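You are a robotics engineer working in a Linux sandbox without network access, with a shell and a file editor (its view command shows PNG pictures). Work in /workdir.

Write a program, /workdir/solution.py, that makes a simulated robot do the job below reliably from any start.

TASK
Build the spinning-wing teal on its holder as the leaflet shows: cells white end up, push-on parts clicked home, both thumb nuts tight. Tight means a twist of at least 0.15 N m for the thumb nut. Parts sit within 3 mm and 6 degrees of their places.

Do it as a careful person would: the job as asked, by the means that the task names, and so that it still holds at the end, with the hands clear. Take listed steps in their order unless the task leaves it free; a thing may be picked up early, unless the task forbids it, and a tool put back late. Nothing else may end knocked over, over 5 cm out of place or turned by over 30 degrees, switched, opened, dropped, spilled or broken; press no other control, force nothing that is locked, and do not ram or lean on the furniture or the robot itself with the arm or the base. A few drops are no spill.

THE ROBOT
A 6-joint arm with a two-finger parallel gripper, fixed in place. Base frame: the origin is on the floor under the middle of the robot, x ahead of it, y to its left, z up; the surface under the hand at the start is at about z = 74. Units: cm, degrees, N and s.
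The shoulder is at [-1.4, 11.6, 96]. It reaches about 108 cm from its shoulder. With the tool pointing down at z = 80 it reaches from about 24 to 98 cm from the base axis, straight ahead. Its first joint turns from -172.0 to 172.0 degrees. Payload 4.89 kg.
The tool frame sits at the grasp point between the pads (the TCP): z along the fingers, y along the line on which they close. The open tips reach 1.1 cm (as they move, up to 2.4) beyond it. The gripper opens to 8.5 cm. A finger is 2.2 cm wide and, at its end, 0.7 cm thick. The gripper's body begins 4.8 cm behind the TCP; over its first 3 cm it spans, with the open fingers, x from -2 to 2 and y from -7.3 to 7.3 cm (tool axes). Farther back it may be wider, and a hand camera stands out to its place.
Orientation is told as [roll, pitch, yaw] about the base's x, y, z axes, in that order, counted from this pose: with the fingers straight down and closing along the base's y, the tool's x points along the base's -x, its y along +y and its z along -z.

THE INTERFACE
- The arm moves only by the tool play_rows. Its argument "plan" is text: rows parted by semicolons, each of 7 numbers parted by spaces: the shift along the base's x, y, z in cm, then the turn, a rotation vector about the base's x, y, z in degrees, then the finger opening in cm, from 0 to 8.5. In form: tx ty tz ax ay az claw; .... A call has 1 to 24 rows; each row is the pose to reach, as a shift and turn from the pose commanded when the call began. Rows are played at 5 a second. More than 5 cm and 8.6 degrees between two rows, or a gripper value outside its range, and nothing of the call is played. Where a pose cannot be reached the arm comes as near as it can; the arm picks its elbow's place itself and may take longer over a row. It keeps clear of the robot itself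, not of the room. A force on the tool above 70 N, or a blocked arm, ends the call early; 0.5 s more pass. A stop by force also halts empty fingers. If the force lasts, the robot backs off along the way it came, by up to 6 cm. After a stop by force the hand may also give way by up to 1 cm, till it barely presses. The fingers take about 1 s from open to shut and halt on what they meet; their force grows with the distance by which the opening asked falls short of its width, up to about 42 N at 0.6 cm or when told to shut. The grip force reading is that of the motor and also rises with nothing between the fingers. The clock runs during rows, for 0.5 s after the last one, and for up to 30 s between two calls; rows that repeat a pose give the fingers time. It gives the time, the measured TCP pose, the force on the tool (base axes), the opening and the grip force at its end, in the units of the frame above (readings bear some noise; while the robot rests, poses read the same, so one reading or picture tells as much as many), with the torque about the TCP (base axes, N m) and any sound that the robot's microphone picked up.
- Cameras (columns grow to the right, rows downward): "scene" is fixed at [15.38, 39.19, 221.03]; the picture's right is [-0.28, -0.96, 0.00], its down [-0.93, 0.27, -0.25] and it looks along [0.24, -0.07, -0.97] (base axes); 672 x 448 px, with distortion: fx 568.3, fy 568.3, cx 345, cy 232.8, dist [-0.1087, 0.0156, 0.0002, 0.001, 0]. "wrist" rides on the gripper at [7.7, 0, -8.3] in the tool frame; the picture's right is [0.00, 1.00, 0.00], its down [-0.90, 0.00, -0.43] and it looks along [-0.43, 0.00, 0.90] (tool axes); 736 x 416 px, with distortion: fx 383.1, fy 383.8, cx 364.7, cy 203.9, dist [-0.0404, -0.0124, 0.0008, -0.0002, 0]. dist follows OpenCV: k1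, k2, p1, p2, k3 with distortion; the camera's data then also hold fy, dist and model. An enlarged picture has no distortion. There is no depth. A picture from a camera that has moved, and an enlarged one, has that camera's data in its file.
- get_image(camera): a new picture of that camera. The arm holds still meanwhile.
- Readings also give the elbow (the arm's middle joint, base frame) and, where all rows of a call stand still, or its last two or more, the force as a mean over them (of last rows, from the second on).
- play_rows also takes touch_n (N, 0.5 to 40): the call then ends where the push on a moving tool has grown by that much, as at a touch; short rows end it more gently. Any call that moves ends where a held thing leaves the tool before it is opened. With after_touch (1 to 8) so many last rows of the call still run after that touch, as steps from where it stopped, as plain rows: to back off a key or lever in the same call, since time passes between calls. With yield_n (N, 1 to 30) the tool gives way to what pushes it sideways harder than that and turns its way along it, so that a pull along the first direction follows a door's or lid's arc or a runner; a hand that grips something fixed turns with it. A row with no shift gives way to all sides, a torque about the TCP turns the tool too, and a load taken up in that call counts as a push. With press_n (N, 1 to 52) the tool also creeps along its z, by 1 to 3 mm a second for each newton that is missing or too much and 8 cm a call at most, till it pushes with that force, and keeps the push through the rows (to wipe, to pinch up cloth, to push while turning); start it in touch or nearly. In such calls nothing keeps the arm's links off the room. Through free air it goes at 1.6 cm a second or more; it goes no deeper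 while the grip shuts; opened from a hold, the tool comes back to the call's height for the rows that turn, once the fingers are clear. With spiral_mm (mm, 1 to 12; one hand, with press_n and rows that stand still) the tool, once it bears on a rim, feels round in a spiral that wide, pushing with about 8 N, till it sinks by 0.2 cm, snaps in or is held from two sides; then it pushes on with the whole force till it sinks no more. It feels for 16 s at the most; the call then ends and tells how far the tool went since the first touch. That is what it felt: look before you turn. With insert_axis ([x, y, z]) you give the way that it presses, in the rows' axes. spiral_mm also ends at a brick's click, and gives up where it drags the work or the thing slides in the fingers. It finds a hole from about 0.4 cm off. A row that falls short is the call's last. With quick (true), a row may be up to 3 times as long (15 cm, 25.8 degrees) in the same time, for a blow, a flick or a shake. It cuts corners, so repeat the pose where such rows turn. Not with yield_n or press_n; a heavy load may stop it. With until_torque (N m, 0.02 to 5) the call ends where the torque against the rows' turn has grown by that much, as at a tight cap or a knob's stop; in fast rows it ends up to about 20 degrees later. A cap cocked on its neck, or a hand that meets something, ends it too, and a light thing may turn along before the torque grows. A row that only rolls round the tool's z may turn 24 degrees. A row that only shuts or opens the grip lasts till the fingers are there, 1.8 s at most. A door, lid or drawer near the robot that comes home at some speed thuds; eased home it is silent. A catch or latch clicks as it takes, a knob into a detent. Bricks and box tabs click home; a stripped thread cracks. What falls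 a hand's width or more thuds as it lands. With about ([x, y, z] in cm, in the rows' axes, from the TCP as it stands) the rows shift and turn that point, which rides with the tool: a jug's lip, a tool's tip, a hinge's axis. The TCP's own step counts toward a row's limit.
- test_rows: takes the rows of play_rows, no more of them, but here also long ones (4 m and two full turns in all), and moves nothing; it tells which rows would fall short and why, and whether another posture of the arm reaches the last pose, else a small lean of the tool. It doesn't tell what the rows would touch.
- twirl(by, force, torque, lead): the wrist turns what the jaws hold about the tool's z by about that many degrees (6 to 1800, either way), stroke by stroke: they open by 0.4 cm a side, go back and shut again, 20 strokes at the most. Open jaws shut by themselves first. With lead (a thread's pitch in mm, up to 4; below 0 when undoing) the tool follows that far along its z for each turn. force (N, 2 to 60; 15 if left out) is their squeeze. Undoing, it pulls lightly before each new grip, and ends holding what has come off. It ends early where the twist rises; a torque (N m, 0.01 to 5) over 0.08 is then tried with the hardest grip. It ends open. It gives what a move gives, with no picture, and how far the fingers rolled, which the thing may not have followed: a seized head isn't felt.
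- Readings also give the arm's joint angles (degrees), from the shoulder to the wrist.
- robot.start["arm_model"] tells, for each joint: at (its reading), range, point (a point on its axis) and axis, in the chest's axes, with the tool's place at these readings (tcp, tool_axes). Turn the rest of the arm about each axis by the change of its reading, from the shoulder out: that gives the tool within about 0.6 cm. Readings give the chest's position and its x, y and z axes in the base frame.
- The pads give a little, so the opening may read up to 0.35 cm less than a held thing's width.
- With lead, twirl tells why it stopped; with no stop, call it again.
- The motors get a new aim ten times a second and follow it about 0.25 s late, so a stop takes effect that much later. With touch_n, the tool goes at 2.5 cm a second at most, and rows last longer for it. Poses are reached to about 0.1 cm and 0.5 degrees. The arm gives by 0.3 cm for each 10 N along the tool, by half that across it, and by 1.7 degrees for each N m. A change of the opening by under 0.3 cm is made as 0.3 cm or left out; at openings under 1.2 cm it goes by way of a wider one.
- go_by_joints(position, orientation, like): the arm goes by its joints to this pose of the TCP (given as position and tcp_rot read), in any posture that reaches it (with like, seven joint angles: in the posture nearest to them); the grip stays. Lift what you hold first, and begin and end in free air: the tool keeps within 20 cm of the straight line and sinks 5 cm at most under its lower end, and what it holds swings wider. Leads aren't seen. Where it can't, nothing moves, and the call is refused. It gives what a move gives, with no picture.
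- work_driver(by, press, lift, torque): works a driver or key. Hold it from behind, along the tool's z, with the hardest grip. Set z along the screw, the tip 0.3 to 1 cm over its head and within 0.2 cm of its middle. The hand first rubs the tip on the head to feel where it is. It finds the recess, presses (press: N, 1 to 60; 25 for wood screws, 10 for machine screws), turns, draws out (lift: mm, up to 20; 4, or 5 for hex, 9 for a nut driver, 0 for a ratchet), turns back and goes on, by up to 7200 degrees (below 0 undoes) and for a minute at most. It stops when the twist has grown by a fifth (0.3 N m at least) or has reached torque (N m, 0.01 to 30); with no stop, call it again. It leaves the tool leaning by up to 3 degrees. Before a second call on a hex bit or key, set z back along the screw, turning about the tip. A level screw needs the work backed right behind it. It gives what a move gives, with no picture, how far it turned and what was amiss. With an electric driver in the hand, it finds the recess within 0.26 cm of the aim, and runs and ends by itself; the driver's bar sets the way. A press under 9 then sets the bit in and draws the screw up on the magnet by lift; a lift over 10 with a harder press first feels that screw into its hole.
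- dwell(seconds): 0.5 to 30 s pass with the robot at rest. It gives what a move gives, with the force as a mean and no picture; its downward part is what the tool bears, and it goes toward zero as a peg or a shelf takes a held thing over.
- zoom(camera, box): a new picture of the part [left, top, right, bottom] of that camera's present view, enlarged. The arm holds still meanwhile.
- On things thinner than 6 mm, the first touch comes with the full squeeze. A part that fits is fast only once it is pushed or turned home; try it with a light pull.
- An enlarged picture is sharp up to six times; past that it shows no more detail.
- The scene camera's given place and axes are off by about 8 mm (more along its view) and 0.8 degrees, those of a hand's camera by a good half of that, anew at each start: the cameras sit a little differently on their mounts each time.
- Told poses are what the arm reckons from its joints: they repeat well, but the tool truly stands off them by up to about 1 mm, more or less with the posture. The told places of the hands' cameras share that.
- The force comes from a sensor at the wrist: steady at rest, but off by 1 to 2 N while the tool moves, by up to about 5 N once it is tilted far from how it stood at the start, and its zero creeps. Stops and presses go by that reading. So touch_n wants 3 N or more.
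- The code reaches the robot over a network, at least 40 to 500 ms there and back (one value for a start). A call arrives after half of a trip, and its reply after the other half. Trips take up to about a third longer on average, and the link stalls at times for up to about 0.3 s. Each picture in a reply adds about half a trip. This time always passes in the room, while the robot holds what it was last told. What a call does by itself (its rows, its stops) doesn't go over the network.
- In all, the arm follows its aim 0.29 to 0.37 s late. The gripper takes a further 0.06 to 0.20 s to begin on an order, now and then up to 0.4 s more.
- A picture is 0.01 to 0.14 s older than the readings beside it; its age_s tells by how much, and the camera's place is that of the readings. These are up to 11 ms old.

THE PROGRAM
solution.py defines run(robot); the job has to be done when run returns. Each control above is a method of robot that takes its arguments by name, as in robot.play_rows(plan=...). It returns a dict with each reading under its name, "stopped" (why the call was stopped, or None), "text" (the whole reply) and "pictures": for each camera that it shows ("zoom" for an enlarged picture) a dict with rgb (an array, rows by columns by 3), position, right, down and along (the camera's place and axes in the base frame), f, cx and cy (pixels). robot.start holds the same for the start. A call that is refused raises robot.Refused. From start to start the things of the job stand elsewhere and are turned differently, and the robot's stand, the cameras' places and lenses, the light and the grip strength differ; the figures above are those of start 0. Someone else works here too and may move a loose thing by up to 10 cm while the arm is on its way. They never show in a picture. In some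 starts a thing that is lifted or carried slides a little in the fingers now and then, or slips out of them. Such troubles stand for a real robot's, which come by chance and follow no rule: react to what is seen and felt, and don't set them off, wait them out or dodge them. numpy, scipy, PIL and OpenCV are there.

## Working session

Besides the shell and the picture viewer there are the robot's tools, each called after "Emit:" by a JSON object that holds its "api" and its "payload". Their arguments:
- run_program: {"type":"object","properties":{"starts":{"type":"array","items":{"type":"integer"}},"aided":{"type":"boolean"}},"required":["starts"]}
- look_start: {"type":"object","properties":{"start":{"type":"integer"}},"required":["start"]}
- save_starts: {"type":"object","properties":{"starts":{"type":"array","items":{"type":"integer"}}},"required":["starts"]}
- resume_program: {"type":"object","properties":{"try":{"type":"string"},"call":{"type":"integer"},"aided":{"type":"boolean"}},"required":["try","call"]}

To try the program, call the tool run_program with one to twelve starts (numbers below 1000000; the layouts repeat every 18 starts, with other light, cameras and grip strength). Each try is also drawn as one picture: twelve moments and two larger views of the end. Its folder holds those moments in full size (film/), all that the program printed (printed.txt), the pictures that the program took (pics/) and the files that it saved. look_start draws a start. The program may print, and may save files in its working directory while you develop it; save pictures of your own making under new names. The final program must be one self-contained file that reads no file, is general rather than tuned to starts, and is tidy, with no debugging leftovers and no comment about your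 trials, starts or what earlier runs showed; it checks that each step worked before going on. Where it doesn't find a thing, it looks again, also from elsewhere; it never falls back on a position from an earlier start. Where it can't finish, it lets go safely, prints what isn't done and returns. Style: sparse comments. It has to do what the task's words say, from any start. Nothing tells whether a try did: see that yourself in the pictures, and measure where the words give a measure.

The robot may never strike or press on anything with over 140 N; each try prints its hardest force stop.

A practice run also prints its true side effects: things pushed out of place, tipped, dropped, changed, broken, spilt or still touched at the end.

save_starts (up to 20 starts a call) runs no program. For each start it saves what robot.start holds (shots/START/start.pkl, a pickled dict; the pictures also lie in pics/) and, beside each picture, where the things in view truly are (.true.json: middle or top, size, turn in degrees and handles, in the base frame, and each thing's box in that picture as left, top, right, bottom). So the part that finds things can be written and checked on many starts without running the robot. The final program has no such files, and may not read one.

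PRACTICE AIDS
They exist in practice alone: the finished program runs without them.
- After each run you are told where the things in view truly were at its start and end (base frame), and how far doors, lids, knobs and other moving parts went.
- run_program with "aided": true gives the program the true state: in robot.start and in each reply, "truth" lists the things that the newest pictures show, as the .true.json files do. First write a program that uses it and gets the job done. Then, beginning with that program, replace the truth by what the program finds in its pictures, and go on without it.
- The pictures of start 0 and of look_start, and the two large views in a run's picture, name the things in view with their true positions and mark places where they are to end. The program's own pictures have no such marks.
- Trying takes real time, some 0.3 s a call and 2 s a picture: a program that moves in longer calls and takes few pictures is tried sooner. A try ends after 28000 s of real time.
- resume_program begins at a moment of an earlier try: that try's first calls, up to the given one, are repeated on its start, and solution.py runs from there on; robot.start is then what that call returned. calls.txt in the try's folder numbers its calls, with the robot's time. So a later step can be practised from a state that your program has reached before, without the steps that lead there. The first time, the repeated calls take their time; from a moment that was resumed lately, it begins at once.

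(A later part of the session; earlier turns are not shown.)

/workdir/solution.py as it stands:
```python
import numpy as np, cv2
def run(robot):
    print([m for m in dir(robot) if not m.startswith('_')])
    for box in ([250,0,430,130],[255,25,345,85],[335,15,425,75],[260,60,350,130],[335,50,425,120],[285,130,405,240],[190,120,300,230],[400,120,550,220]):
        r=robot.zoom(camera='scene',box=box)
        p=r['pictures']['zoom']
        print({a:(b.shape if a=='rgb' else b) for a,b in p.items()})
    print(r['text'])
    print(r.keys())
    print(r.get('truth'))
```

View /workdir/pics/a.png

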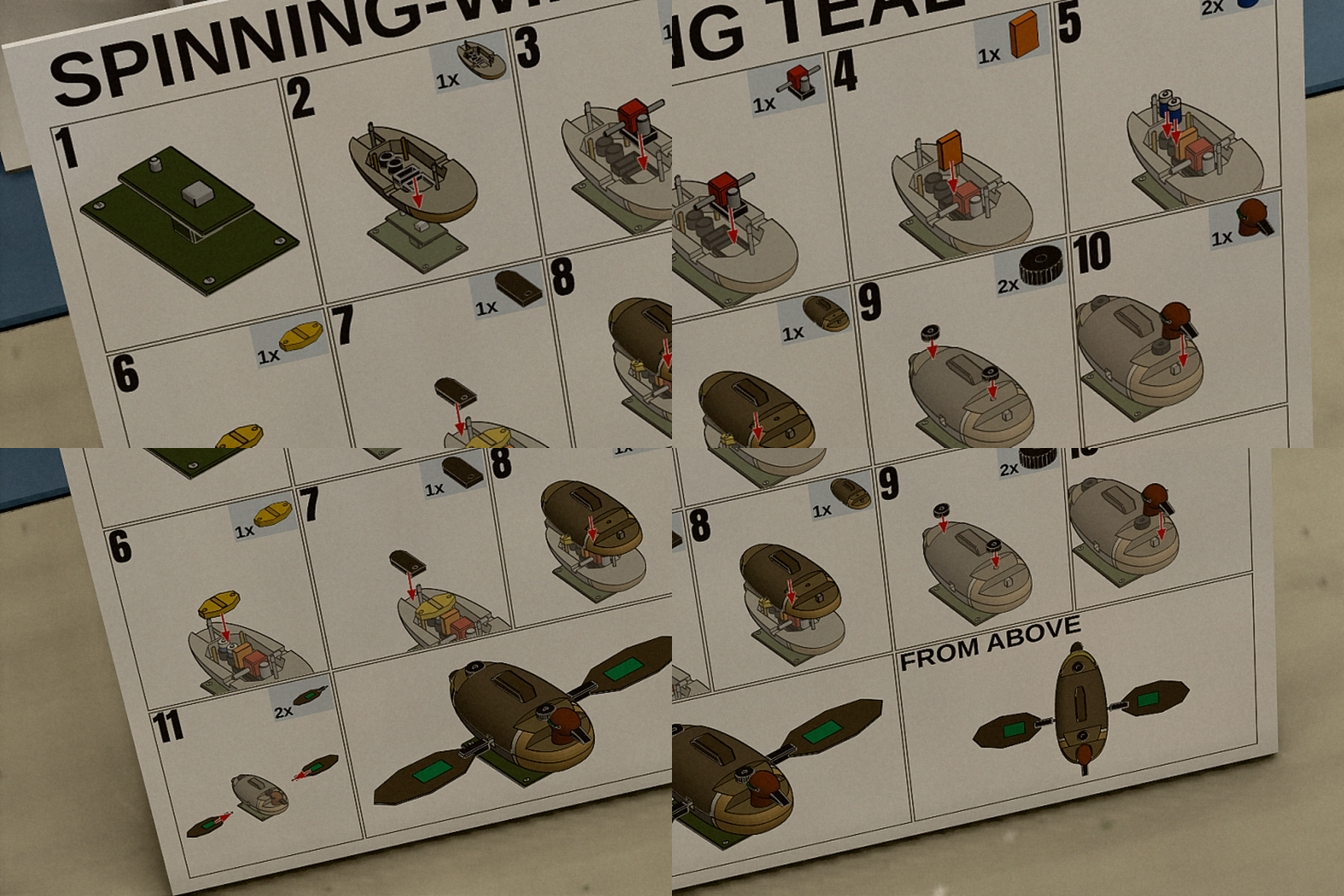

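View /workdir/pics/b.png

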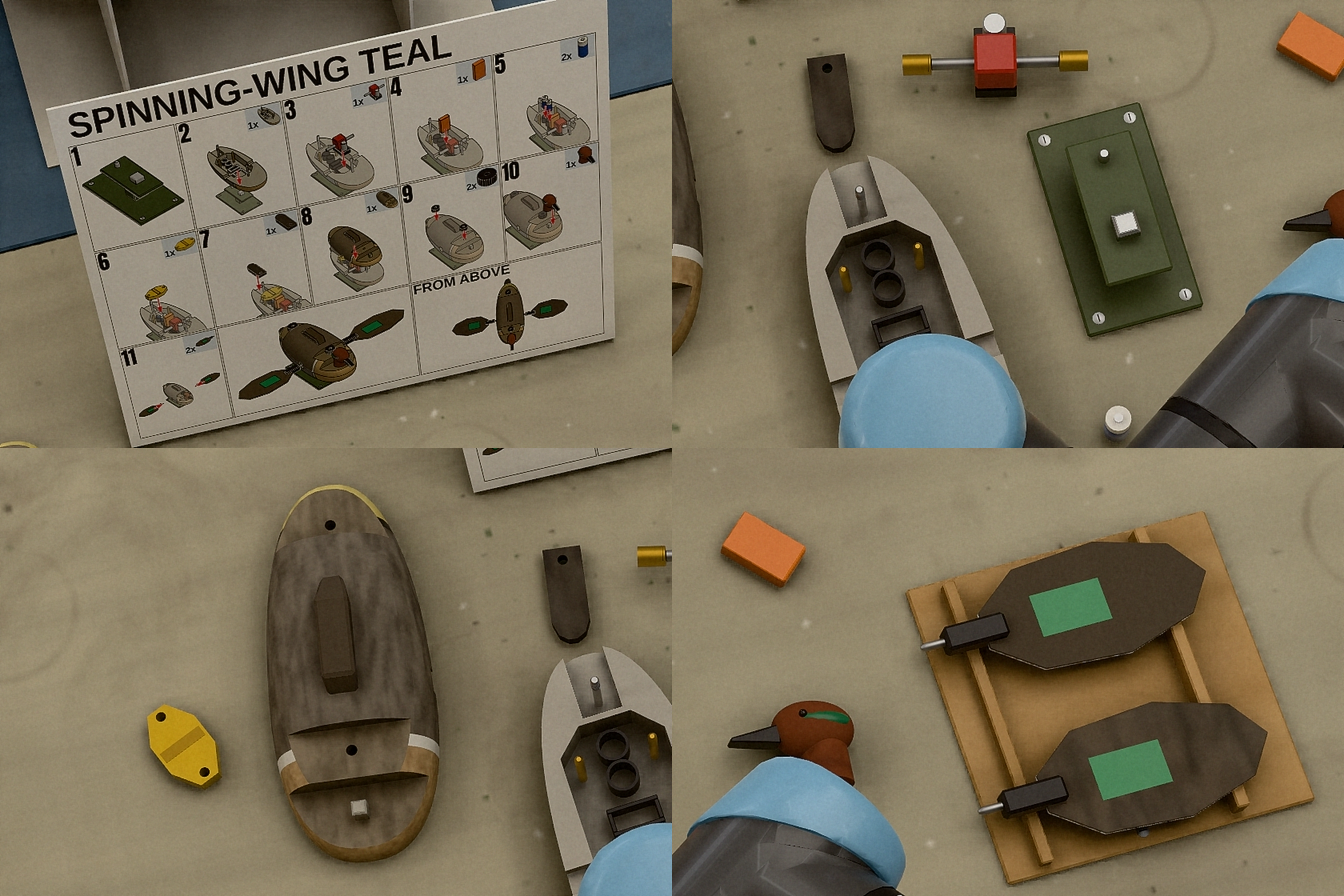

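```bash
cd /workdir; python3 - <<'EOF'
import json,pickle,numpy as np
for i in range(18):
    d=pickle.load(open(f'shots/{i}/start.pkl','rb'))
    th={}
    for c in ('scene','wrist'):
        for t in json.load(open(f'shots/{i}/pics/000_{c}.true.json'))['things']:
            th[(t['name'],tuple(t['centre']))]=t
    w=d['pictures']['wrist']
    print(i,d['position'],d['tcp_rot'],d['chest position'],'wrist',w['rgb'].shape,w['f'],w['cx'],w['cy'],w['dist'][:2], np.round(w['position']-d['position'],2), w['along'])
    print('    ',' '.join(f"{k[0].split()[-1][:5] if 'shell' not in k[0] else k[0][:4]}({t['centre'][0]:.0f},{t['centre'][1]:.0f},{t['centre'][2]};{t['yaw']:.0f},{t['tilt']})" for k,t in sorted(th.items())))
EOF
```

```text
0 [38.01, 36.45, 101.09] [0.0, 0.0, 0.0] [-0.04, -0.0, 95.99] wrist (416, 736, 3) 383.1 364.7 203.9 [-0.0404 -0.0124] [-7.59  0.11  8.33] [ 4.312e-01 -9.000e-04 -9.022e-01]
     back(74,51,77.2;172,0) bridg(71,63,74.5;-67,0) cell(43,47,75.6;-53,0) cell(48,23,75.6;-154,0) bell(56,35,78.5;-178,0) wing(49,-14,76.0;0,90) wing(60,-14,76.0;0,90) recei(70,2,74.6;-139,90) head(57,5,75.7;74,90) tail(75,35,74.4;-8,0) nut(45,64,74.7;-7,0) nut(48,58,74.7;144,0) motor(74,24,76.2;-14,0)
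1 [58.19, -11.16, 107.21] [0.0, -0.1, 0.0] [0.01, 0.02, 96.0] wrist (416, 736, 3) 383.1 364.7 203.9 [-0.0404 -0.0124] [-7.55 -0.06  8.32] [ 4.300e-01  3.000e-04 -9.028e-01]
     back(78,55,77.2;-179,0) bridg(73,40,74.5;-11,0) cell(61,42,75.6;-128,0) cell(73,77,75.6;-125,0) bell(47,30,78.5;-76,0) wing(54,-9,76.0;1,90) wing(65,-9,76.0;0,90) recei(79,19,74.6;171,90) head(62,11,75.7;97,90) tail(78,30,74.4;-86,0) nut(49,58,74.7;16,0) nut(58,60,74.7;-54,0) motor(47,7,76.2;-129,0)
2 [7.67, 60.47, 101.79] [0.1, 0.0, 0.1] [-0.01, 0.01, 96.01] wrist (416, 736, 3) 383.1 364.7 203.9 [-0.0404 -0.0124] [-7.63 -0.1   8.36] [ 0.4307  0.0012 -0.9025]
     back(63,60,77.2;169,0) bridg(42,62,74.5;-55,0) cell(41,26,75.6;40,0) cell(53,81,75.6;-151,0) bell(59,41,78.5;-14,0) wing(49,-3,76.0;1,90) wing(59,-2,76.0;-3,90) recei(66,12,74.6;-45,90) head(80,21,75.7;91,90) tail(71,-0,74.4;175,0) nut(63,72,74.7;171,0) nut(67,77,74.7;2,0) motor(66,21,76.2;-75,0)
3 [52.97, -1.93, 110.16] [0.1, 0.1, 0.0] [0.01, 0.02, 95.99] wrist (416, 736, 3) 383.1 364.7 203.9 [-0.0404 -0.0124] [-7.71  0.09  8.33] [ 0.4295  0.0011 -0.9031]
     back(73,74,77.2;-175,0) bridg(50,73,74.5;-100,0) cell(53,30,75.6;163,0) cell(54,65,75.6;49,0) bell(62,50,78.5;-164,0) wing(54,-4,76.0;0,90) wing(64,-2,76.0;-2,90) recei(56,19,74.6;-120,90) head(80,35,75.7;6,90) tail(78,25,74.4;-95,0) nut(49,66,74.7;-6,0) nut(82,55,74.7;94,0) motor(80,2,76.2;-68,0)
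4 [56.33, 14.9, 100.78] [0.0, 0.0, 0.0] [0.0, 0.01, 95.99] wrist (416, 736, 3) 383.1 364.7 203.9 [-0.0404 -0.0124] [-7.57  0.    8.33] [ 0.4306  0.001  -0.9026]
     back(61,50,77.2;-179,0) bridg(56,65,74.5;-126,0) cell(42,59,75.6;-57,0) cell(46,19,75.6;-173,0) bell(55,33,78.5;-10,0) wing(50,-13,76.0;-2,90) wing(60,-14,76.0;0,90) leafl(92,11,87.3;-91,0) recei(76,16,74.6;-145,90) head(75,-9,75.7;172,90) tail(41,-17,74.4;-58,0) nut(67,61,74.7;123,0) nut(73,60,74.7;138,0) motor(53,11,76.2;-87,0)
5 [40.34, 23.4, 109.25] [-0.1, -0.2, 0.0] [0.0, -0.0, 95.99] wrist (416, 736, 3) 383.1 364.7 203.9 [-0.0404 -0.0124] [-7.82 -0.04  8.26] [ 4.332e-01 -5.000e-04 -9.013e-01]
     back(63,52,77.2;-168,0) bridg(39,62,74.5;-178,0) cell(35,35,75.6;-59,0) cell(38,69,75.6;-41,0) bell(54,28,78.5;-175,0) wing(44,-14,76.0;0,90) wing(54,-14,76.0;-1,90) recei(35,-12,74.6;-143,90) head(69,8,75.7;124,90) tail(37,4,74.4;-15,0) nut(48,68,74.7;-62,0) nut(70,67,74.7;75,0) motor(48,3,76.2;-64,0)
6 [47.16, -20.89, 101.44] [-0.1, 0.0, 0.1] [0.0, -0.0, 96.01] wrist (416, 736, 3) 383.1 364.7 203.9 [-0.0404 -0.0124] [-7.77 -0.09  8.32] [ 0.4296 -0.001  -0.903 ]
     back(69,42,77.2;-180,0) bridg(52,53,74.5;17,0) cell(58,14,75.6;23,0) cell(60,56,75.6;-78,0) bell(56,26,78.5;179,0) wing(54,-24,76.0;0,90) wing(65,-24,76.0;0,90) recei(46,-8,74.6;125,90) head(76,8,75.7;-142,90) tail(51,13,74.4;113,0) nut(45,43,74.7;28,0) nut(76,52,74.7;112,0) motor(60,0,76.2;-117,0)
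7 [59.77, 8.1, 104.08] [0.0, 0.0, 0.0] [0.02, -0.01, 96.01] wrist (416, 736, 3) 383.1 364.7 203.9 [-0.0404 -0.0124] [-7.59  0.02  8.31] [ 4.292e-01  4.000e-04 -9.032e-01]
     back(61,42,77.2;176,0) bridg(47,68,74.5;-106,0) cell(51,32,75.6;-60,0) cell(67,54,75.6;-168,0) bell(69,24,78.5;-173,0) wing(54,-19,76.0;0,90) wing(65,-18,76.0;-4,90) leafl(96,22,87.3;-91,0) recei(45,3,74.6;-11,90) head(78,-7,75.7;-51,90) tail(54,6,74.4;-29,0) nut(54,52,74.7;-32,0) nut(68,61,74.7;69,0) motor(66,0,76.2;101,0)
8 [60.08, 6.36, 100.36] [0.0, 0.0, 0.0] [0.01, 0.02, 96.0] wrist (416, 736, 3) 383.1 364.7 203.9 [-0.0404 -0.0124] [-7.92  0.02  8.25] [ 0.4308 -0.0013 -0.9025]
     back(53,50,77.2;-178,0) bridg(35,51,74.5;159,0) cell(35,8,75.6;52,0) cell(38,62,75.6;-14,0) bell(48,32,78.5;-171,0) wing(39,-13,76.0;0,90) wing(50,-12,76.0;-1,90) leafl(82,21,87.3;-92,0) recei(66,31,74.6;84,90) head(60,-3,75.7;13,90) tail(65,20,74.4;-162,0) nut(37,69,74.7;122,0) nut(60,66,74.7;168,0) motor(61,10,76.2;-27,0)
9 [59.34, 15.25, 102.57] [0.0, 0.1, 0.0] [-0.01, -0.0, 96.0] wrist (416, 736, 3) 383.1 364.7 203.9 [-0.0404 -0.0124] [-7.66 -0.13  8.3 ] [ 4.289e-01  4.000e-04 -9.034e-01]
     back(61,49,77.2;-180,0) bridg(50,65,74.5;-94,0) cell(43,12,75.6;-148,0) cell(59,74,75.6;177,0) bell(55,35,78.5;174,0) wing(50,-12,76.0;-5,90) wing(60,-14,76.0;0,90) leafl(92,23,87.3;-90,0) recei(65,11,74.6;26,90) head(75,34,75.7;-19,90) tail(40,-15,74.4;-49,0) nut(63,68,74.7;-125,0) nut(80,56,74.7;-54,0) motor(56,4,76.2;-48,0)
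10 [38.06, 45.36, 105.76] [-0.1, 0.0, 0.0] [-0.0, -0.01, 96.01] wrist (416, 736, 3) 383.1 364.7 203.9 [-0.0404 -0.0124] [-7.69  0.16  8.33] [ 4.294e-01  2.000e-04 -9.031e-01]
     back(57,46,77.2;-2,0) bridg(38,57,74.5;-5,0) cell(64,63,75.6;-88,0) cell(64,19,75.6;-6,0) bell(55,32,78.5;176,0) wing(45,-18,76.0;5,90) wing(55,-19,76.0;0,90) recei(36,25,74.6;126,90) head(71,14,75.7;-172,90) tail(69,-20,74.4;179,0) nut(34,67,74.7;-69,0) nut(38,48,74.7;147,0) motor(49,5,76.2;-66,0)
11 [37.26, 45.17, 108.04] [0.0, 0.0, 0.0] [-0.01, 0.0, 96.03] wrist (416, 736, 3) 383.1 364.7 203.9 [-0.0404 -0.0124] [-7.65 -0.1   8.32] [ 0.4319 -0.001  -0.902 ]
     back(65,56,77.2;180,0) bridg(62,74,74.5;-158,0) cell(43,68,75.6;151,0) cell(47,44,75.6;-21,0) bell(60,34,78.5;2,0) wing(54,-8,76.0;-3,90) wing(65,-9,76.0;0,90) recei(66,13,74.6;-49,90) head(77,2,75.7;153,90) tail(56,8,74.4;-27,0) nut(45,59,74.7;173,0) nut(54,67,74.7;-110,0) motor(55,18,76.2;102,0)
12 [30.54, 34.7, 107.01] [0.0, 0.0, 0.0] [-0.01, -0.0, 96.01] wrist (416, 736, 3) 383.1 364.7 203.9 [-0.0404 -0.0124] [-7.63 -0.15  8.31] [ 4.302e-01 -2.000e-04 -9.027e-01]
     back(56,47,77.2;174,0) bridg(36,43,74.5;-25,0) cell(35,7,75.6;75,0) cell(57,59,75.6;-61,0) bell(51,30,78.5;180,0) wing(46,-19,76.0;4,90) wing(55,-19,76.0;0,90) recei(57,3,74.6;-179,90) head(77,-16,75.7;-166,90) tail(47,3,74.4;91,0) nut(38,59,74.7;-75,0) nut(66,62,74.7;87,0) motor(46,14,76.2;-106,0)
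13 [54.65, 12.45, 103.29] [0.0, 0.0, 0.1] [-0.01, 0.0, 95.99] wrist (416, 736, 3) 383.1 364.7 203.9 [-0.0404 -0.0124] [-7.61 -0.07  8.31] [ 0.4312  0.0014 -0.9022]
     back(51,39,77.2;-180,0) bridg(48,55,74.5;-171,0) cell(34,15,75.6;-140,0) cell(37,55,75.6;66,0) bell(44,25,78.5;7,0) wing(40,-22,76.0;2,90) wing(50,-24,76.0;0,90) leafl(75,2,87.3;-97,0) recei(32,-12,74.6;-104,90) head(38,7,75.7;56,90) tail(57,-8,74.4;-17,0) nut(44,48,74.7;105,0) nut(70,37,74.7;-22,0) motor(43,-7,76.2;-119,0)
14 [15.38, 58.97, 102.67] [0.0, 0.0, 0.1] [0.0, 0.0, 96.01] wrist (416, 736, 3) 383.1 364.7 203.9 [-0.0404 -0.0124] [-7.63 -0.1   8.32] [ 0.4292  0.0012 -0.9032]
     back(65,60,77.2;-171,0) bridg(44,65,74.5;-76,0) cell(42,58,75.6;-106,0) cell(47,50,75.6;158,0) bell(50,31,78.5;49,0) wing(50,-7,76.0;2,90) wing(60,-9,76.0;0,90) recei(59,10,74.6;54,90) head(73,2,75.7;-170,90) tail(74,15,74.4;80,0) nut(36,59,74.7;-20,0) nut(65,73,74.7;-49,0) motor(40,-0,76.2;-8,0)
15 [24.01, 50.74, 102.98] [0.0, 0.0, 0.0] [0.01, 0.02, 95.98] wrist (416, 736, 3) 383.1 364.7 203.9 [-0.0404 -0.0124] [-7.57  0.06  8.33] [ 0.4304 -0.0011 -0.9026]
     back(52,43,77.2;-178,0) bridg(64,56,74.5;-21,0) cell(33,40,75.6;-34,0) cell(47,56,75.6;-124,0) bell(39,22,78.5;61,0) wing(40,-18,76.0;0,90) wing(50,-18,76.0;-2,90) recei(66,20,74.6;145,90) head(64,28,75.7;28,90) tail(66,2,74.4;122,0) nut(41,55,74.7;37,0) nut(41,61,74.7;34,0) motor(56,0,76.2;-167,0)
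16 [17.19, 52.86, 100.39] [0.0, 0.0, 0.0] [0.02, -0.0, 96.01] wrist (416, 736, 3) 383.1 364.7 203.9 [-0.0404 -0.0124] [-7.79 -0.07  8.32] [ 4.307e-01  2.000e-04 -9.026e-01]
     back(53,54,77.2;-180,0) bridg(30,68,74.5;157,0) cell(32,47,75.6;71,0) cell(33,54,75.6;-173,0) bell(57,40,78.5;180,0) wing(39,-9,76.0;0,90) wing(50,-9,76.0;0,90) recei(66,-0,74.6;-178,90) head(68,28,75.7;-178,90) tail(61,10,74.4;83,0) nut(30,60,74.7;-158,0) nut(61,69,74.7;147,0) motor(35,37,76.2;97,0)
17 [33.9, 40.11, 101.93] [-0.1, -0.1, 0.0] [-0.01, -0.01, 96.01] wrist (416, 736, 3) 383.1 364.7 203.9 [-0.0404 -0.0124] [-7.81  0.01  8.3 ] [ 0.4309 -0.0018 -0.9024]
     back(55,61,77.2;81,0) bridg(41,65,74.5;112,0) cell(38,38,75.6;-21,0) cell(42,55,75.6;-100,0) bell(63,35,78.5;-12,0) wing(49,-14,76.0;0,90) wing(60,-13,76.0;-6,90) recei(61,10,74.6;36,90) head(69,10,75.7;-82,90) tail(50,8,74.4;34,0) nut(42,47,74.7;-40,0) nut(82,58,74.7;-130,0) motor(44,0,76.2;-92,0)
```

View /workdir/pics/scenes1.png

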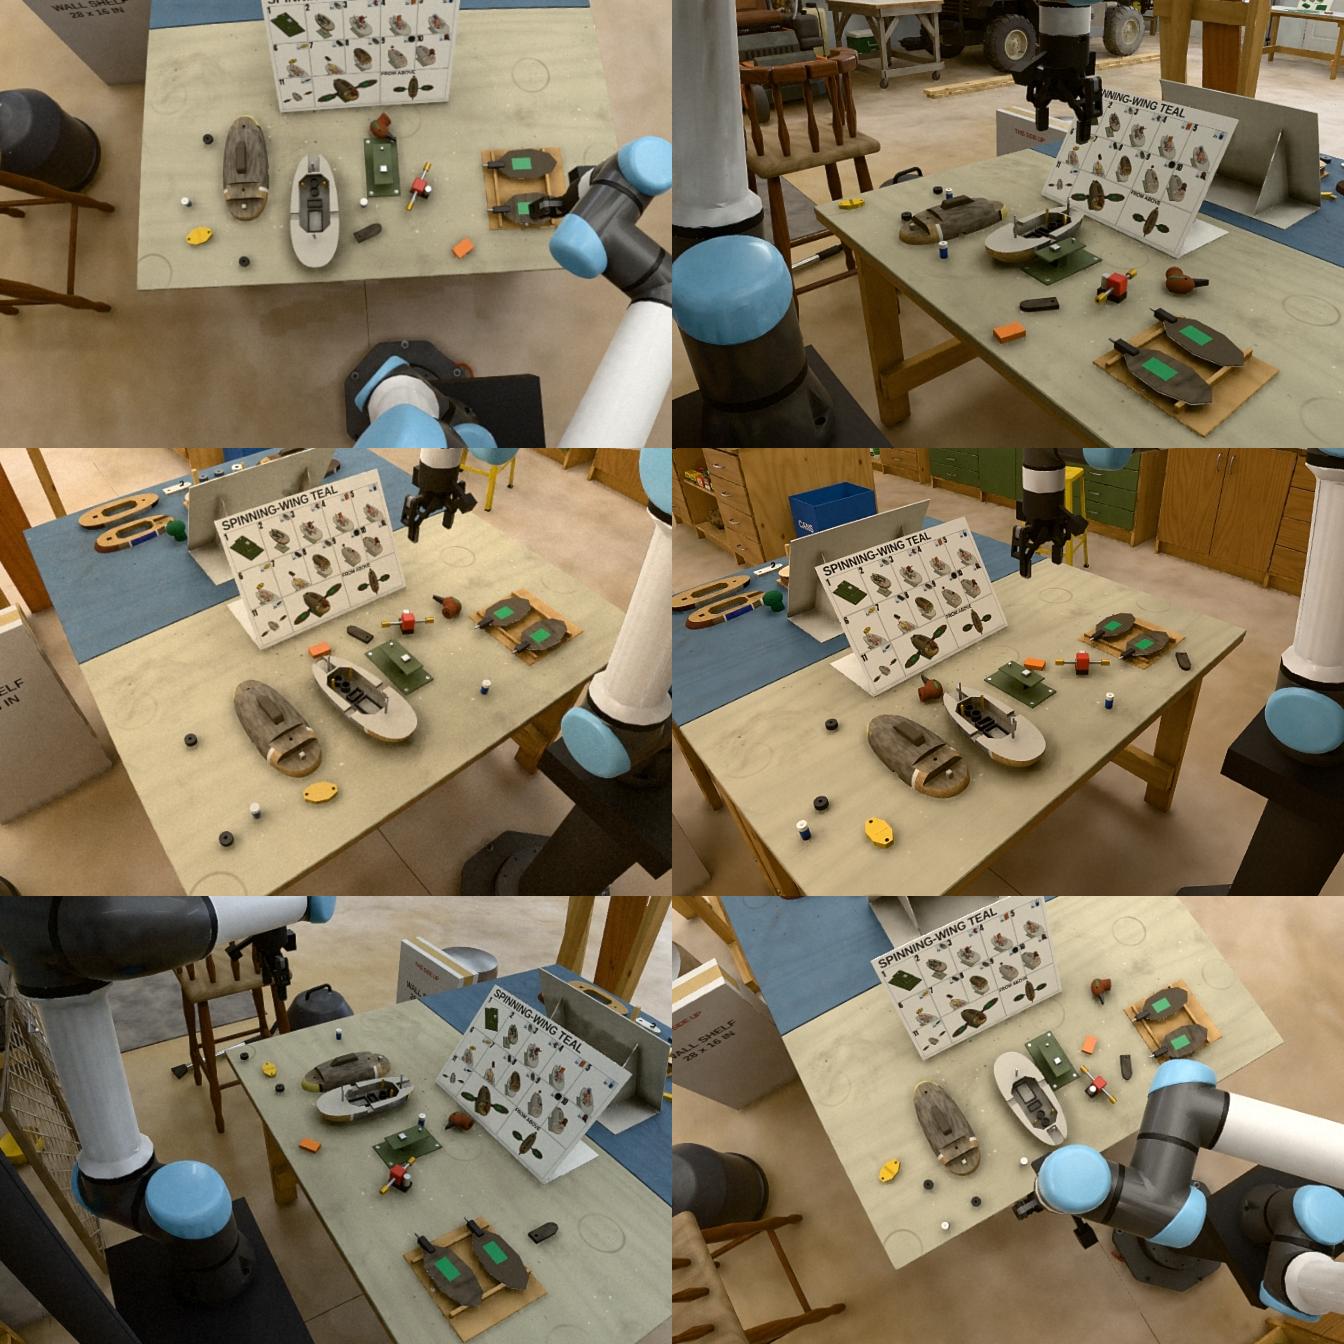

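View /workdir/pics/scenes2.png

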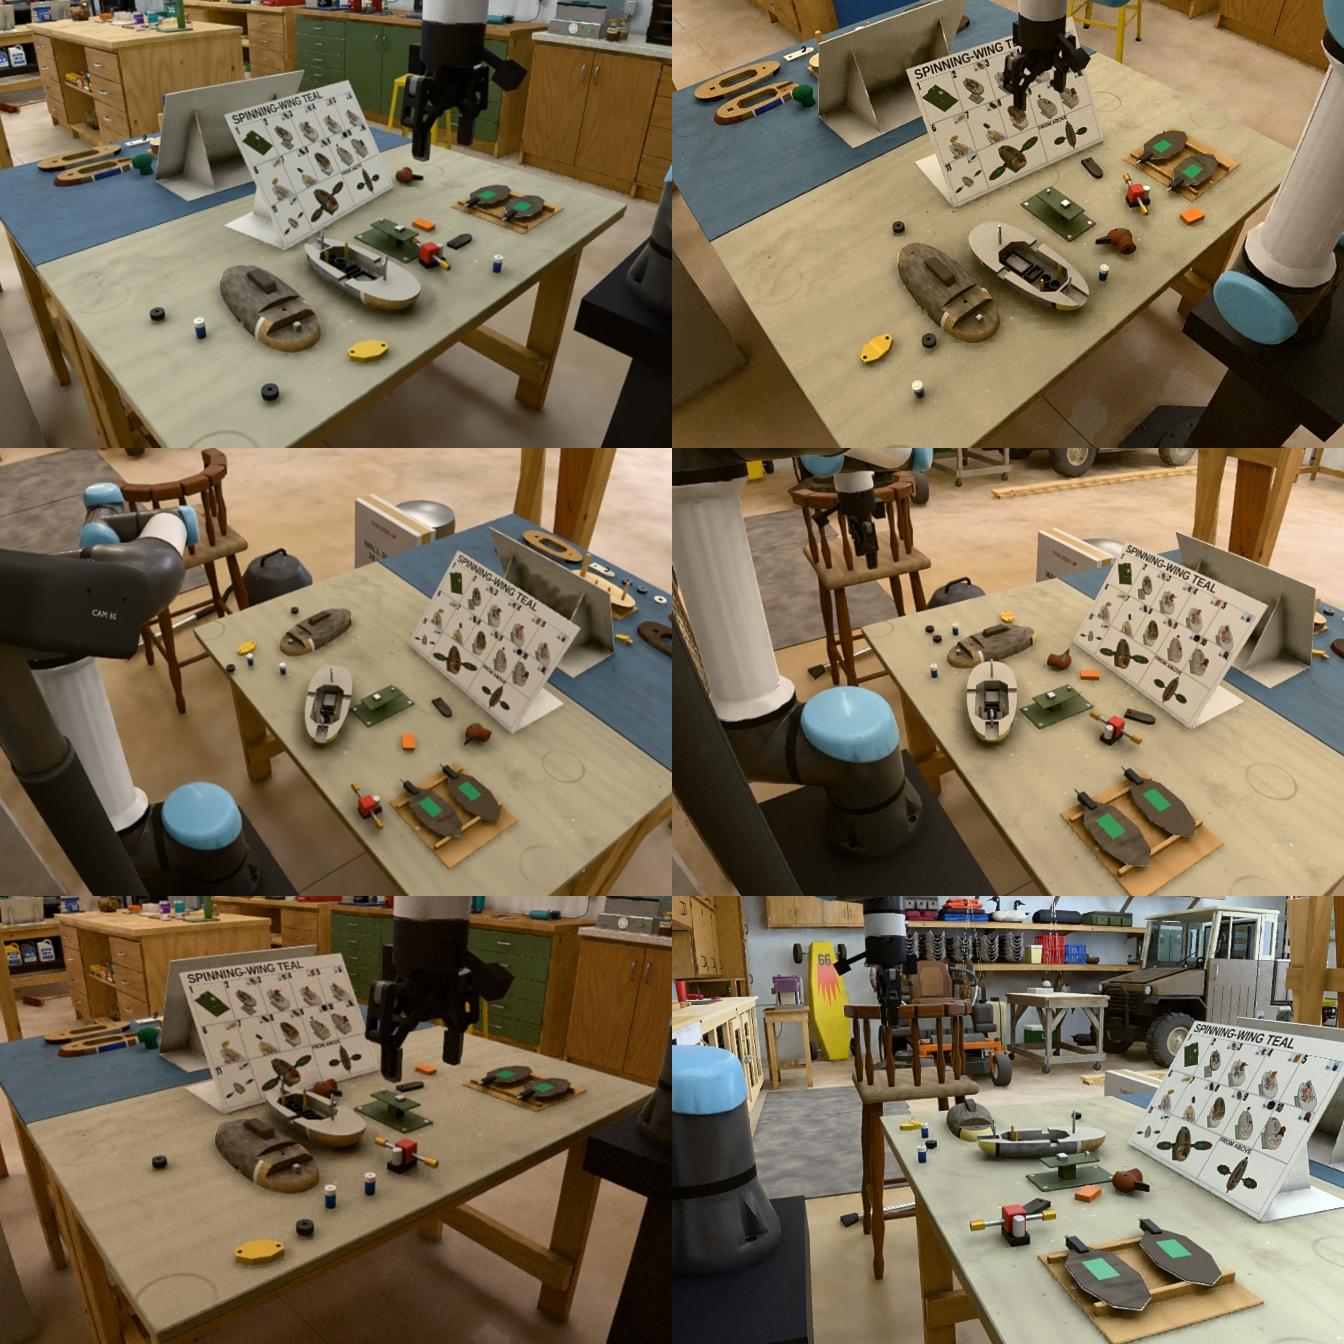

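```bash
cd /workdir; python3 - <<'EOF'
import json,pickle,numpy as np,collections
S=collections.defaultdict(set)
for i in range(18):
    for c in ('scene','wrist'):
        for t in json.load(open(f'shots/{i}/pics/000_{c}.true.json'))['things']:
            S[t['name']].add((tuple(t['size']),tuple(t['foot_top_z'])))
            if t['name']=='leaflet' : print(i,t)
for k,v in S.items(): print(k,v)
EOF
mkdir -p dev; cat > dev/explib.py <<'EOF'
import numpy as np, cv2, pickle
from scipy.spatial.transform import Rotation as Rot
R0=np.diag([-1.,1.,-1.])
def rot(axis,deg):
    a=np.array({'x':(1,0,0),'y':(0,1,0),'z':(0,0,1)}[axis] if isinstance(axis,str) else axis,float)
    return Rot.from_rotvec(a/np.linalg.norm(a)*np.radians(deg)).as_matrix()
def tool_R(rpy): return Rot.from_euler('xyz',rpy,degrees=True).as_matrix()@R0
CAM_P=np.array([7.7,0,-8.3]); CAM_R=np.array([[0,1,0],[-0.9026,0,-0.4305],[-0.4305,0,0.9026]]).T
class Arm:
    def __init__(s,robot):
        s.r=robot; s.gap=8.5; s.take(robot.start); s.log=[]
    def take(s,r):
        if 'position' in r:
            s.last=r; s.p=np.array(r['position']); s.R=tool_R(r['tcp_rot'])
        return r
    def play(s,rows,**k):
        plan='; '.join(' '.join('%.3f'%v for v in row) for row in rows)
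        return s.take(s.r.play_rows(plan=plan,**k))
    def move(s,p=None,R=None,gap=None,step=4.5,astep=8.0,hold=1,**k):
        p=s.p if p is None else np.array(p,float); R=s.R if R is None else R
        if gap is not None: s.gap=gap
        while True:
            d=p-s.p; rv=Rot.from_matrix(R@s.R.T).as_rotvec(degrees=True)
            n=max(1,int(np.ceil(max(np.linalg.norm(d)/step,np.linalg.norm(rv)/astep))))
            m=min(n,24-hold)
            rows=[[*(d*i/n),*(rv*i/n),s.gap] for i in range(1,m+1)]
            if m==n: rows+=[rows[-1]]*hold
            r=s.play(rows,**k)
            if m==n or r['stopped']: return r
    def yaw_to(s,yaw):
        cur=np.degrees(np.arctan2(-s.R[0,1],s.R[1,1]))
        return cur
    def view(s,target,dist,yaw,tilt):
        # camera axis leans by tilt from the vertical
        R=rot('z',yaw)@rot('y',25.5-tilt)@R0
        Rc=R@CAM_R
        c=np.array(target,float)-dist*Rc[:,2]
        p=c-R@CAM_P
        return p,R
    def pic(s,tag,zoom=None,at=(368,208),cam='wrist'):
        if zoom is None:
            r=s.r.get_image(camera=cam); p=r['pictures'][cam]
        else:
            w,h=368/zoom,208/zoom
            r=s.r.zoom(camera=cam,box=[int(at[0]-w),int(at[1]-h),int(at[0]+w),int(at[1]+h)]); p=r['pictures']['zoom']
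        q=dict(p); q['tag']=tag; q['tcp']=s.p.copy(); q['R']=s.R.copy(); q['joints']=s.last.get('joint angles'); q['gap']=s.last['finger_gap']
        s.log.append(q); return q
    def save(s,name='views.pkl'): pickle.dump(s.log,open(name,'wb'))
EOF
cat > dev/e1.py <<'EOF'
import os,time
def run(robot):
    print(os.getcwd(), os.path.exists('/workdir/dev'), os.cpu_count())
    a=Arm(robot)
    t0=time.time()
    r=a.move(a.p+[0,0,5])
    print(r['text']); print(r.keys(), r['pictures'].keys(), time.time()-t0)
    print(robot.get_image(camera='wrist')['text'])
    H=np.array([60.5,19.5,77.])
    for yaw,tilt,d in ((0,0,24),(0,25.5,24),(-80,25.5,24),(-140,25.5,26),(-70,0,24),(70,25.5,24),(150,25.5,26),(80,45,30),(0,45,30),(0,25.5,40)):
        p,R=a.view(H,d,yaw,tilt)
        if abs(yaw-a.yaw_to(0))>150:
            a.move(*a.view(H,d,(yaw+a.yaw_to(0))/2,tilt))
        r=a.move(p,R)
        print(yaw,tilt,np.round(p,2),r['position'],r['tcp_rot'],r['joint angles'],r['stopped'],r['time_s'])
        a.pic(f'holder_{yaw}_{tilt}')
        a.pic(f'holder_{yaw}_{tilt}z',zoom=d/16)
    a.save()
EOF
cat dev/explib.py dev/e1.py > solution.py
```

```text
4 {'name': 'leaflet', 'centre': [92.5, 10.7, 87.3], 'size': [42.0, 19.3, 26.5], 'yaw': -91.0, 'tilt': 0, 'foot_top_z': [74.0, 100.5], 'box': [369, 63, 579, 238]}
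4 {'name': 'leaflet', 'centre': [92.5, 10.7, 87.3], 'size': [42.0, 19.3, 26.5], 'yaw': -91.0, 'tilt': 0, 'foot_top_z': [74.0, 100.5], 'box': [171, 330, 527, 433]}
7 {'name': 'leaflet', 'centre': [96.1, 21.6, 87.3], 'size': [42.0, 19.3, 26.5], 'yaw': -91.0, 'tilt': 0, 'foot_top_z': [74.0, 100.5], 'box': [369, 86, 568, 260]}
7 {'name': 'leaflet', 'centre': [96.1, 21.6, 87.3], 'size': [42.0, 19.3, 26.5], 'yaw': -91.0, 'tilt': 0, 'foot_top_z': [74.0, 100.5], 'box': [292, 312, 668, 435]}
8 {'name': 'leaflet', 'centre': [82.5, 20.6, 87.3], 'size': [42.0, 19.3, 26.5], 'yaw': -92.0, 'tilt': 0, 'foot_top_z': [74.0, 100.5], 'box': [213, 21, 406, 203]}
8 {'name': 'leaflet', 'centre': [82.5, 20.6, 87.3], 'size': [42.0, 19.3, 26.5], 'yaw': -92.0, 'tilt': 0, 'foot_top_z': [74.0, 100.5], 'box': [278, 230, 753, 435]}
9 {'name': 'leaflet', 'centre': [91.6, 22.8, 87.3], 'size': [42.0, 19.3, 26.5], 'yaw': -90.0, 'tilt': 0, 'foot_top_z': [74.0, 100.5], 'box': [141, 68, 336, 250]}
9 {'name': 'leaflet', 'centre': [91.6, 22.8, 87.3], 'size': [42.0, 19.3, 26.5], 'yaw': -90.0, 'tilt': 0, 'foot_top_z': [74.0, 100.5], 'box': [235, 302, 632, 434]}
13 {'name': 'leaflet', 'centre': [74.6, 2.2, 87.3], 'size': [42.0, 19.3, 26.5], 'yaw': -97.0, 'tilt': 0, 'foot_top_z': [74.0, 100.5], 'box': [233, 16, 432, 209]}
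13 {'name': 'leaflet', 'centre': [74.6, 2.2, 87.3], 'size': [42.0, 19.3, 26.5], 'yaw': -97.0, 'tilt': 0, 'foot_top_z': [74.0, 100.5], 'box': [-24, 184, 492, 434]}
battery cell {((1.6, 1.6, 3.2), (74.0, 77.2))}
teal tail {((6.7, 2.6, 0.9), (74.0, 74.9))}
back shell {((27.0, 11.0, 6.4), (74.0, 80.4))}
belly shell {((26.6, 11.0, 8.9), (74.0, 82.9))}
wing motor {((4.6, 8.6, 4.4), (74.0, 78.4))}
battery bridge {((3.6, 6.2, 1.1), (74.0, 75.1))}
remote receiver {((1.2, 2.8, 4.6), (74.0, 75.2))}
thumb nut {((2.4, 2.3, 1.5), (74.0, 75.5))}
teal head {((7.8, 3.3, 5.1), (73.8, 77.7))}
decoy wing {((7.6, 1.4, 18.7), (75.3, 76.7))}
leaflet {((42.0, 19.3, 26.5), (74.0, 100.5))}
```

Emit:
{"api": "run_program", "payload": {"starts": [0]}}

```text
start 0: the program ran to its end; ended at 38 s after 32 calls; force stops 0; side effects: none; picture: runs/004_start0/film.png
truly, at the start (base frame, cm): battery cell middle [47.8, 23.0, 75.6], turned -154.0 degrees; battery cell middle [43.1, 47.4, 75.6], turned -53.0 degrees; teal tail middle [74.8, 35.1, 74.4], turned -8.0 degrees; back shell middle [73.6, 50.7, 77.2], turned 172.0 degrees; belly shell middle [55.8, 34.7, 78.5], turned -178.0 degrees; wing motor middle [74.5, 23.7, 76.2], turned -14.0 degrees; battery bridge middle [71.2, 62.7, 74.5], turned -67.0 degrees; remote receiver middle [69.7, 2.3, 74.6], turned -139.0 degrees; thumb nut middle [47.7, 58.5, 74.7], turned 144.0 degrees; thumb nut middle [44.7, 64.1, 74.7], turned -7.0 degrees; teal head middle [56.7, 4.8, 75.7], turned 74.0 degrees; decoy wing middle [49.3, -14.0, 76.0], turned 0.0 degrees; decoy wing middle [60.3, -14.0, 76.0], turned 0.0 degrees
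truly, at the end (base frame, cm): battery cell middle [47.8, 23.0, 75.6], turned -154.0 degrees; battery cell middle [43.1, 47.4, 75.6], turned -53.0 degrees; teal tail middle [74.8, 35.1, 74.4], turned -8.0 degrees; back shell middle [73.6, 50.7, 77.2], turned 172.0 degrees; belly shell middle [55.8, 34.7, 78.5], turned -178.0 degrees; wing motor middle [74.5, 23.7, 76.2], turned -14.0 degrees; battery bridge middle [71.2, 62.7, 74.5], turned -67.0 degrees; remote receiver middle [69.7, 2.3, 74.6], turned -139.0 degrees; thumb nut middle [47.7, 58.5, 74.7], turned 144.0 degrees; thumb nut middle [44.7, 64.1, 74.7], turned -7.0 degrees; teal head middle [56.7, 4.8, 75.7], turned 74.0 degrees; decoy wing middle [49.3, -14.0, 76.0], turned 0.0 degrees; decoy wing middle [60.3, -14.0, 76.0], turned 0.0 degrees
/workdir/runs/004_start0 True 2
time_s: 1.4
position: [38.0, 36.48, 106.09]
tcp_rot: [0.0, 0.0, 0.0]
contact_force: [-0.5, 0.4, -0.4]
ft_torque: [-0.06, -0.08, 0.0]
finger_gap: 8.51
grip_force: 0.0
joint angles: [32.7, -2.3, 0.0, 104.3, 102.0, 90.0, 32.7]
elbow: [4.2, -0.3, 138.51]
joints allow a turn about the tool's z of: [140.0, -200.0]
chest position: [-0.04, -0.0, 95.99]
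chest axes: [[1.0, 0.0, 0.0], [0.0, 1.0, 0.0], [0.0, 0.0, 1.0]]
dict_keys(['stopped', 'text', 'time_s', 'position', 'tcp_rot', 'contact_force', 'ft_torque', 'finger_gap', 'grip_force', 'joint angles', 'elbow', "joints allow a turn about the tool's z of", 'chest position', 'chest axes', 'pictures']) dict_keys([]) 1.2427058219909668
taken
0 0 [63.88 19.5  90.19] [63.94, 19.48, 90.2] [-0.2, 25.5, 0.1] [5.1, 34.9, 0.0, 76.7, 86.3, 88.0, 4.5] None 4.4
0 25.5 [57.87 19.5  90.36] [57.79, 19.52, 90.36] [0.3, 0.1, 0.0] [6.5, 15.7, 0.0, 109.0, 124.6, 89.7, 6.5] None 7.0
-80 25.5 [60.04 22.09 90.36] [60.09, 22.06, 90.36] [0.0, 0.1, -80.2] [8.9, 19.4, 0.0, 103.9, 123.2, 89.9, 89.1] None 10.9
-140 25.5 [63.18 21.75 92.17] [63.16, 21.73, 92.19] [-0.1, 0.0, -140.0] [8.1, 21.4, 0.0, 97.9, 119.3, 89.9, 148.1] None 14.2
-70 0 [61.66 16.33 90.19] [61.67, 16.36, 90.17] [0.4, 25.2, -69.7] [-6.6, 21.3, 0.0, 102.1, 111.6, 67.5, 60.8] None 17.9
70 25.5 [59.6  17.03 90.36] [59.57, 17.04, 90.37] [-0.3, -0.1, 69.7] [3.9, 16.6, 0.0, 107.9, 124.8, 90.0, -65.9] None 23.3
150 25.5 [63.53 17.75 92.17] [63.57, 17.75, 92.19] [0.1, 0.2, 150.0] [4.3, 20.2, 0.0, 99.6, 120.0, 90.1, -145.7] None 27.2
80 45 [58.56  8.49 92.96] [58.55, 8.46, 92.95] [0.1, -19.4, 80.2] [-14.6, 9.4, 0.0, 114.5, 122.1, 70.6, -95.1] None 31.0
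0 45 [49.32 19.5  92.96] [49.35, 19.51, 92.97] [-0.2, -19.4, 0.0] [9.6, -0.9, 0.0, 132.5, 150.7, 93.4, 9.1] None 34.9
0 25.5 [ 50.98  19.5  104.8 ] [50.86, 19.51, 104.8] [-0.1, -0.3, 0.1] [7.7, -1.5, 0.0, 105.5, 104.4, 90.1, 7.6] None 37.2
```

```bash
cd /workdir; cat > dev/mont.py <<'EOF'
import sys,pickle,cv2,numpy as np
def mont(ims,cols,out,scale=1.0):
    h=max(i.shape[0] for i in ims); w=max(i.shape[1] for i in ims)
    ims=[cv2.copyMakeBorder(i,0,h-i.shape[0],0,w-i.shape[1],cv2.BORDER_CONSTANT) for i in ims]
    while len(ims)%cols: ims.append(np.zeros_like(ims[0]))
    m=np.vstack([np.hstack(ims[i:i+cols]) for i in range(0,len(ims),cols)])
    if scale!=1: m=cv2.resize(m,None,fx=scale,fy=scale,interpolation=cv2.INTER_AREA)
    cv2.imwrite(out,m)
def bright(im,g=0.7): return (255*(im/255.)**g).astype(np.uint8)
if __name__=='__main__':
    V=pickle.load(open(sys.argv[1],'rb')); idx=eval(sys.argv[2]); cols=int(sys.argv[3]) if len(sys.argv)>3 else 2
    sc=float(sys.argv[4]) if len(sys.argv)>4 else 1
    ims=[]
    for i in idx:
        im=bright(V[i]['rgb'][:,:,::-1]).copy(); cv2.putText(im,f"{i} {V[i]['tag']}",(4,16),0,0.55,(0,255,255),1); ims.append(im)
    mont(ims,cols,'/workdir/pics/m.png',sc)
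EOF
python3 dev/mont.py runs/004_start0/views.pkl "[0,1,3,5,15,17]"
```

```text
(no output)
```

View /workdir/pics/m.png

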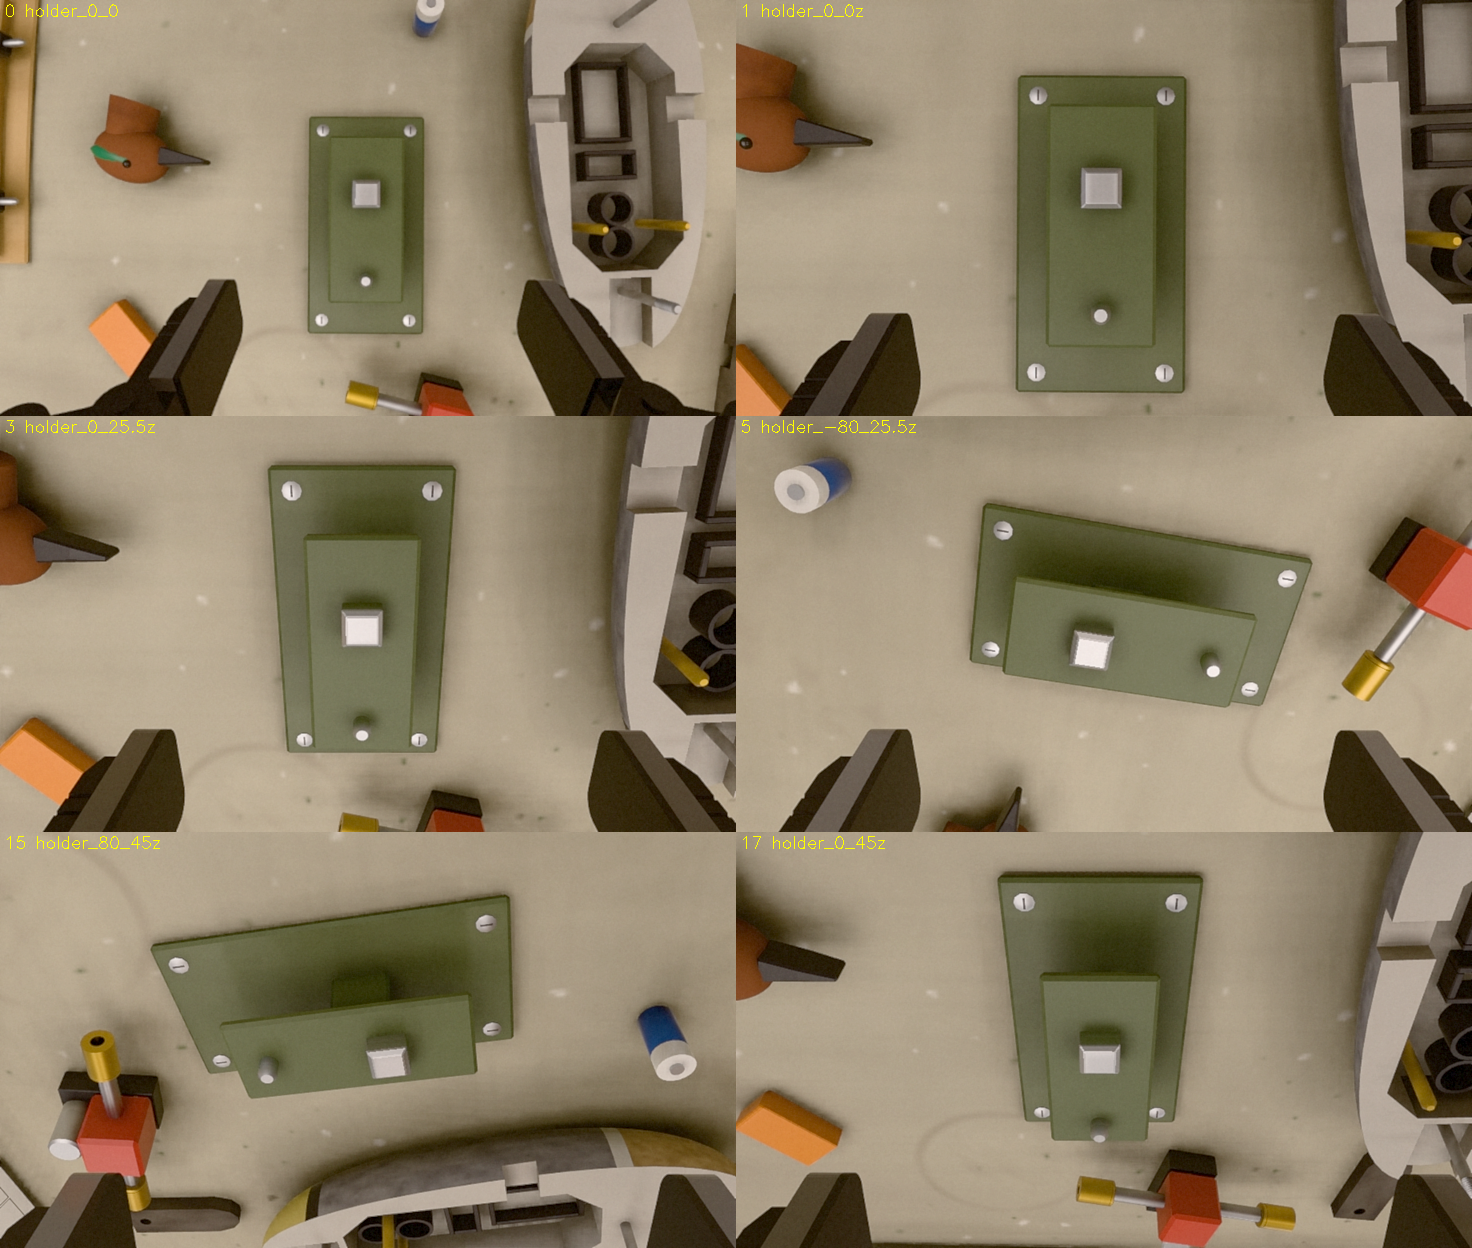

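```bash
cd /workdir; cat > dev/e2.py <<'EOF'
import sys; sys.path.insert(0,'/workdir/dev')
from explib import *
def run(robot):
    a=Arm(robot)
    def shots(name,c,views):
        for yaw,tilt,d,zs in views:
            p,R=a.view(c,d,yaw,tilt)
            while abs(yaw-a.yaw_to(0))>150 or np.linalg.norm(p-a.p)>18:
                m=a.view(c,d,(yaw+a.yaw_to(0))/2,25.5)
                a.move([*(m[0][:2]),max(94,m[0][2])],m[1])
                if abs(yaw-a.yaw_to(0))<=150: break
            r=a.move(p,R)
            if r['stopped']: print(name,yaw,r['stopped'])
            for z in zs:
                if isinstance(z,tuple): a.pic(f'{name}_{yaw}_{tilt}',zoom=z[0],at=z[1:])
                else: a.pic(f'{name}_{yaw}_{tilt}',zoom=z)
    T=[(2.5,250,208),(2.5,486,208)]
    shots('belly',[55.8,34.7,78],[(90,0,26,[1.6]+T+[3]),(90,25.5,26,[1.6]),(90,50,28,[1.6]+T),(0,40,28,[1.5]),(-90,25.5,26,[1.6]),(-90,50,28,[1.6]+T),(-150,40,28,[1.5])])
    shots('back',[73.6,50.7,78],[(-90,55,28,[1.6]+T),(-90,25.5,26,[1.6]),(0,45,28,[1.5]),(90,0,26,[1.6]+T),(90,55,30,[1.6]+T)])
    shots('bridge',[71.2,62.7,74.6],[(23,0,20,[3]),(23,55,22,[3]),(-67,55,22,[3]),(-130,45,22,[3])])
    shots('nut',[47.7,58.5,74.8],[(-90,0,18,[5]),(-90,60,22,[5]),(0,45,22,[5])])
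    shots('cell',[43.1,47.4,75.6],[(0,0,19,[5]),(0,60,22,[4])])
    shots('tail',[74.8,35.1,74.5],[(82,0,22,[3]),(82,50,26,[4]),(-98,50,26,[4]),(0,30,24,[3])])
    shots('motor',[74.5,23.7,76.2],[(-14,0,22,[3]),(-14,55,25,[3]),(76,55,25,[3]),(-104,45,25,[3]),(40,40,25,[3])])
    shots('recv',[69.7,2.3,74.6],[(40,0,20,[3]),(40,55,22,[3]),(-50,55,22,[3])])
    shots('head',[56.7,4.8,75.7],[(0,0,21,[2.7]),(-16,60,22,[2.7]),(0,75,25,[3]),(74,55,22,[2.7]),(-106,55,24,[2.7]),(150,55,24,[2.7])])
    shots('wing',[55,-14,76],[(0,0,32,[1]),(0,50,32,[1.5])])
    shots('wing',[49.3,-14,76],[(0,0,22,[1.8]),(0,60,24,[1.8])])
    shots('hub',[49.3,-7,76],[(0,0,18,[3.5]),(0,65,22,[4]),(-90,60,22,[4])])
    a.save()
EOF
cp dev/e2.py solution.py
```

```text
(no output)
```

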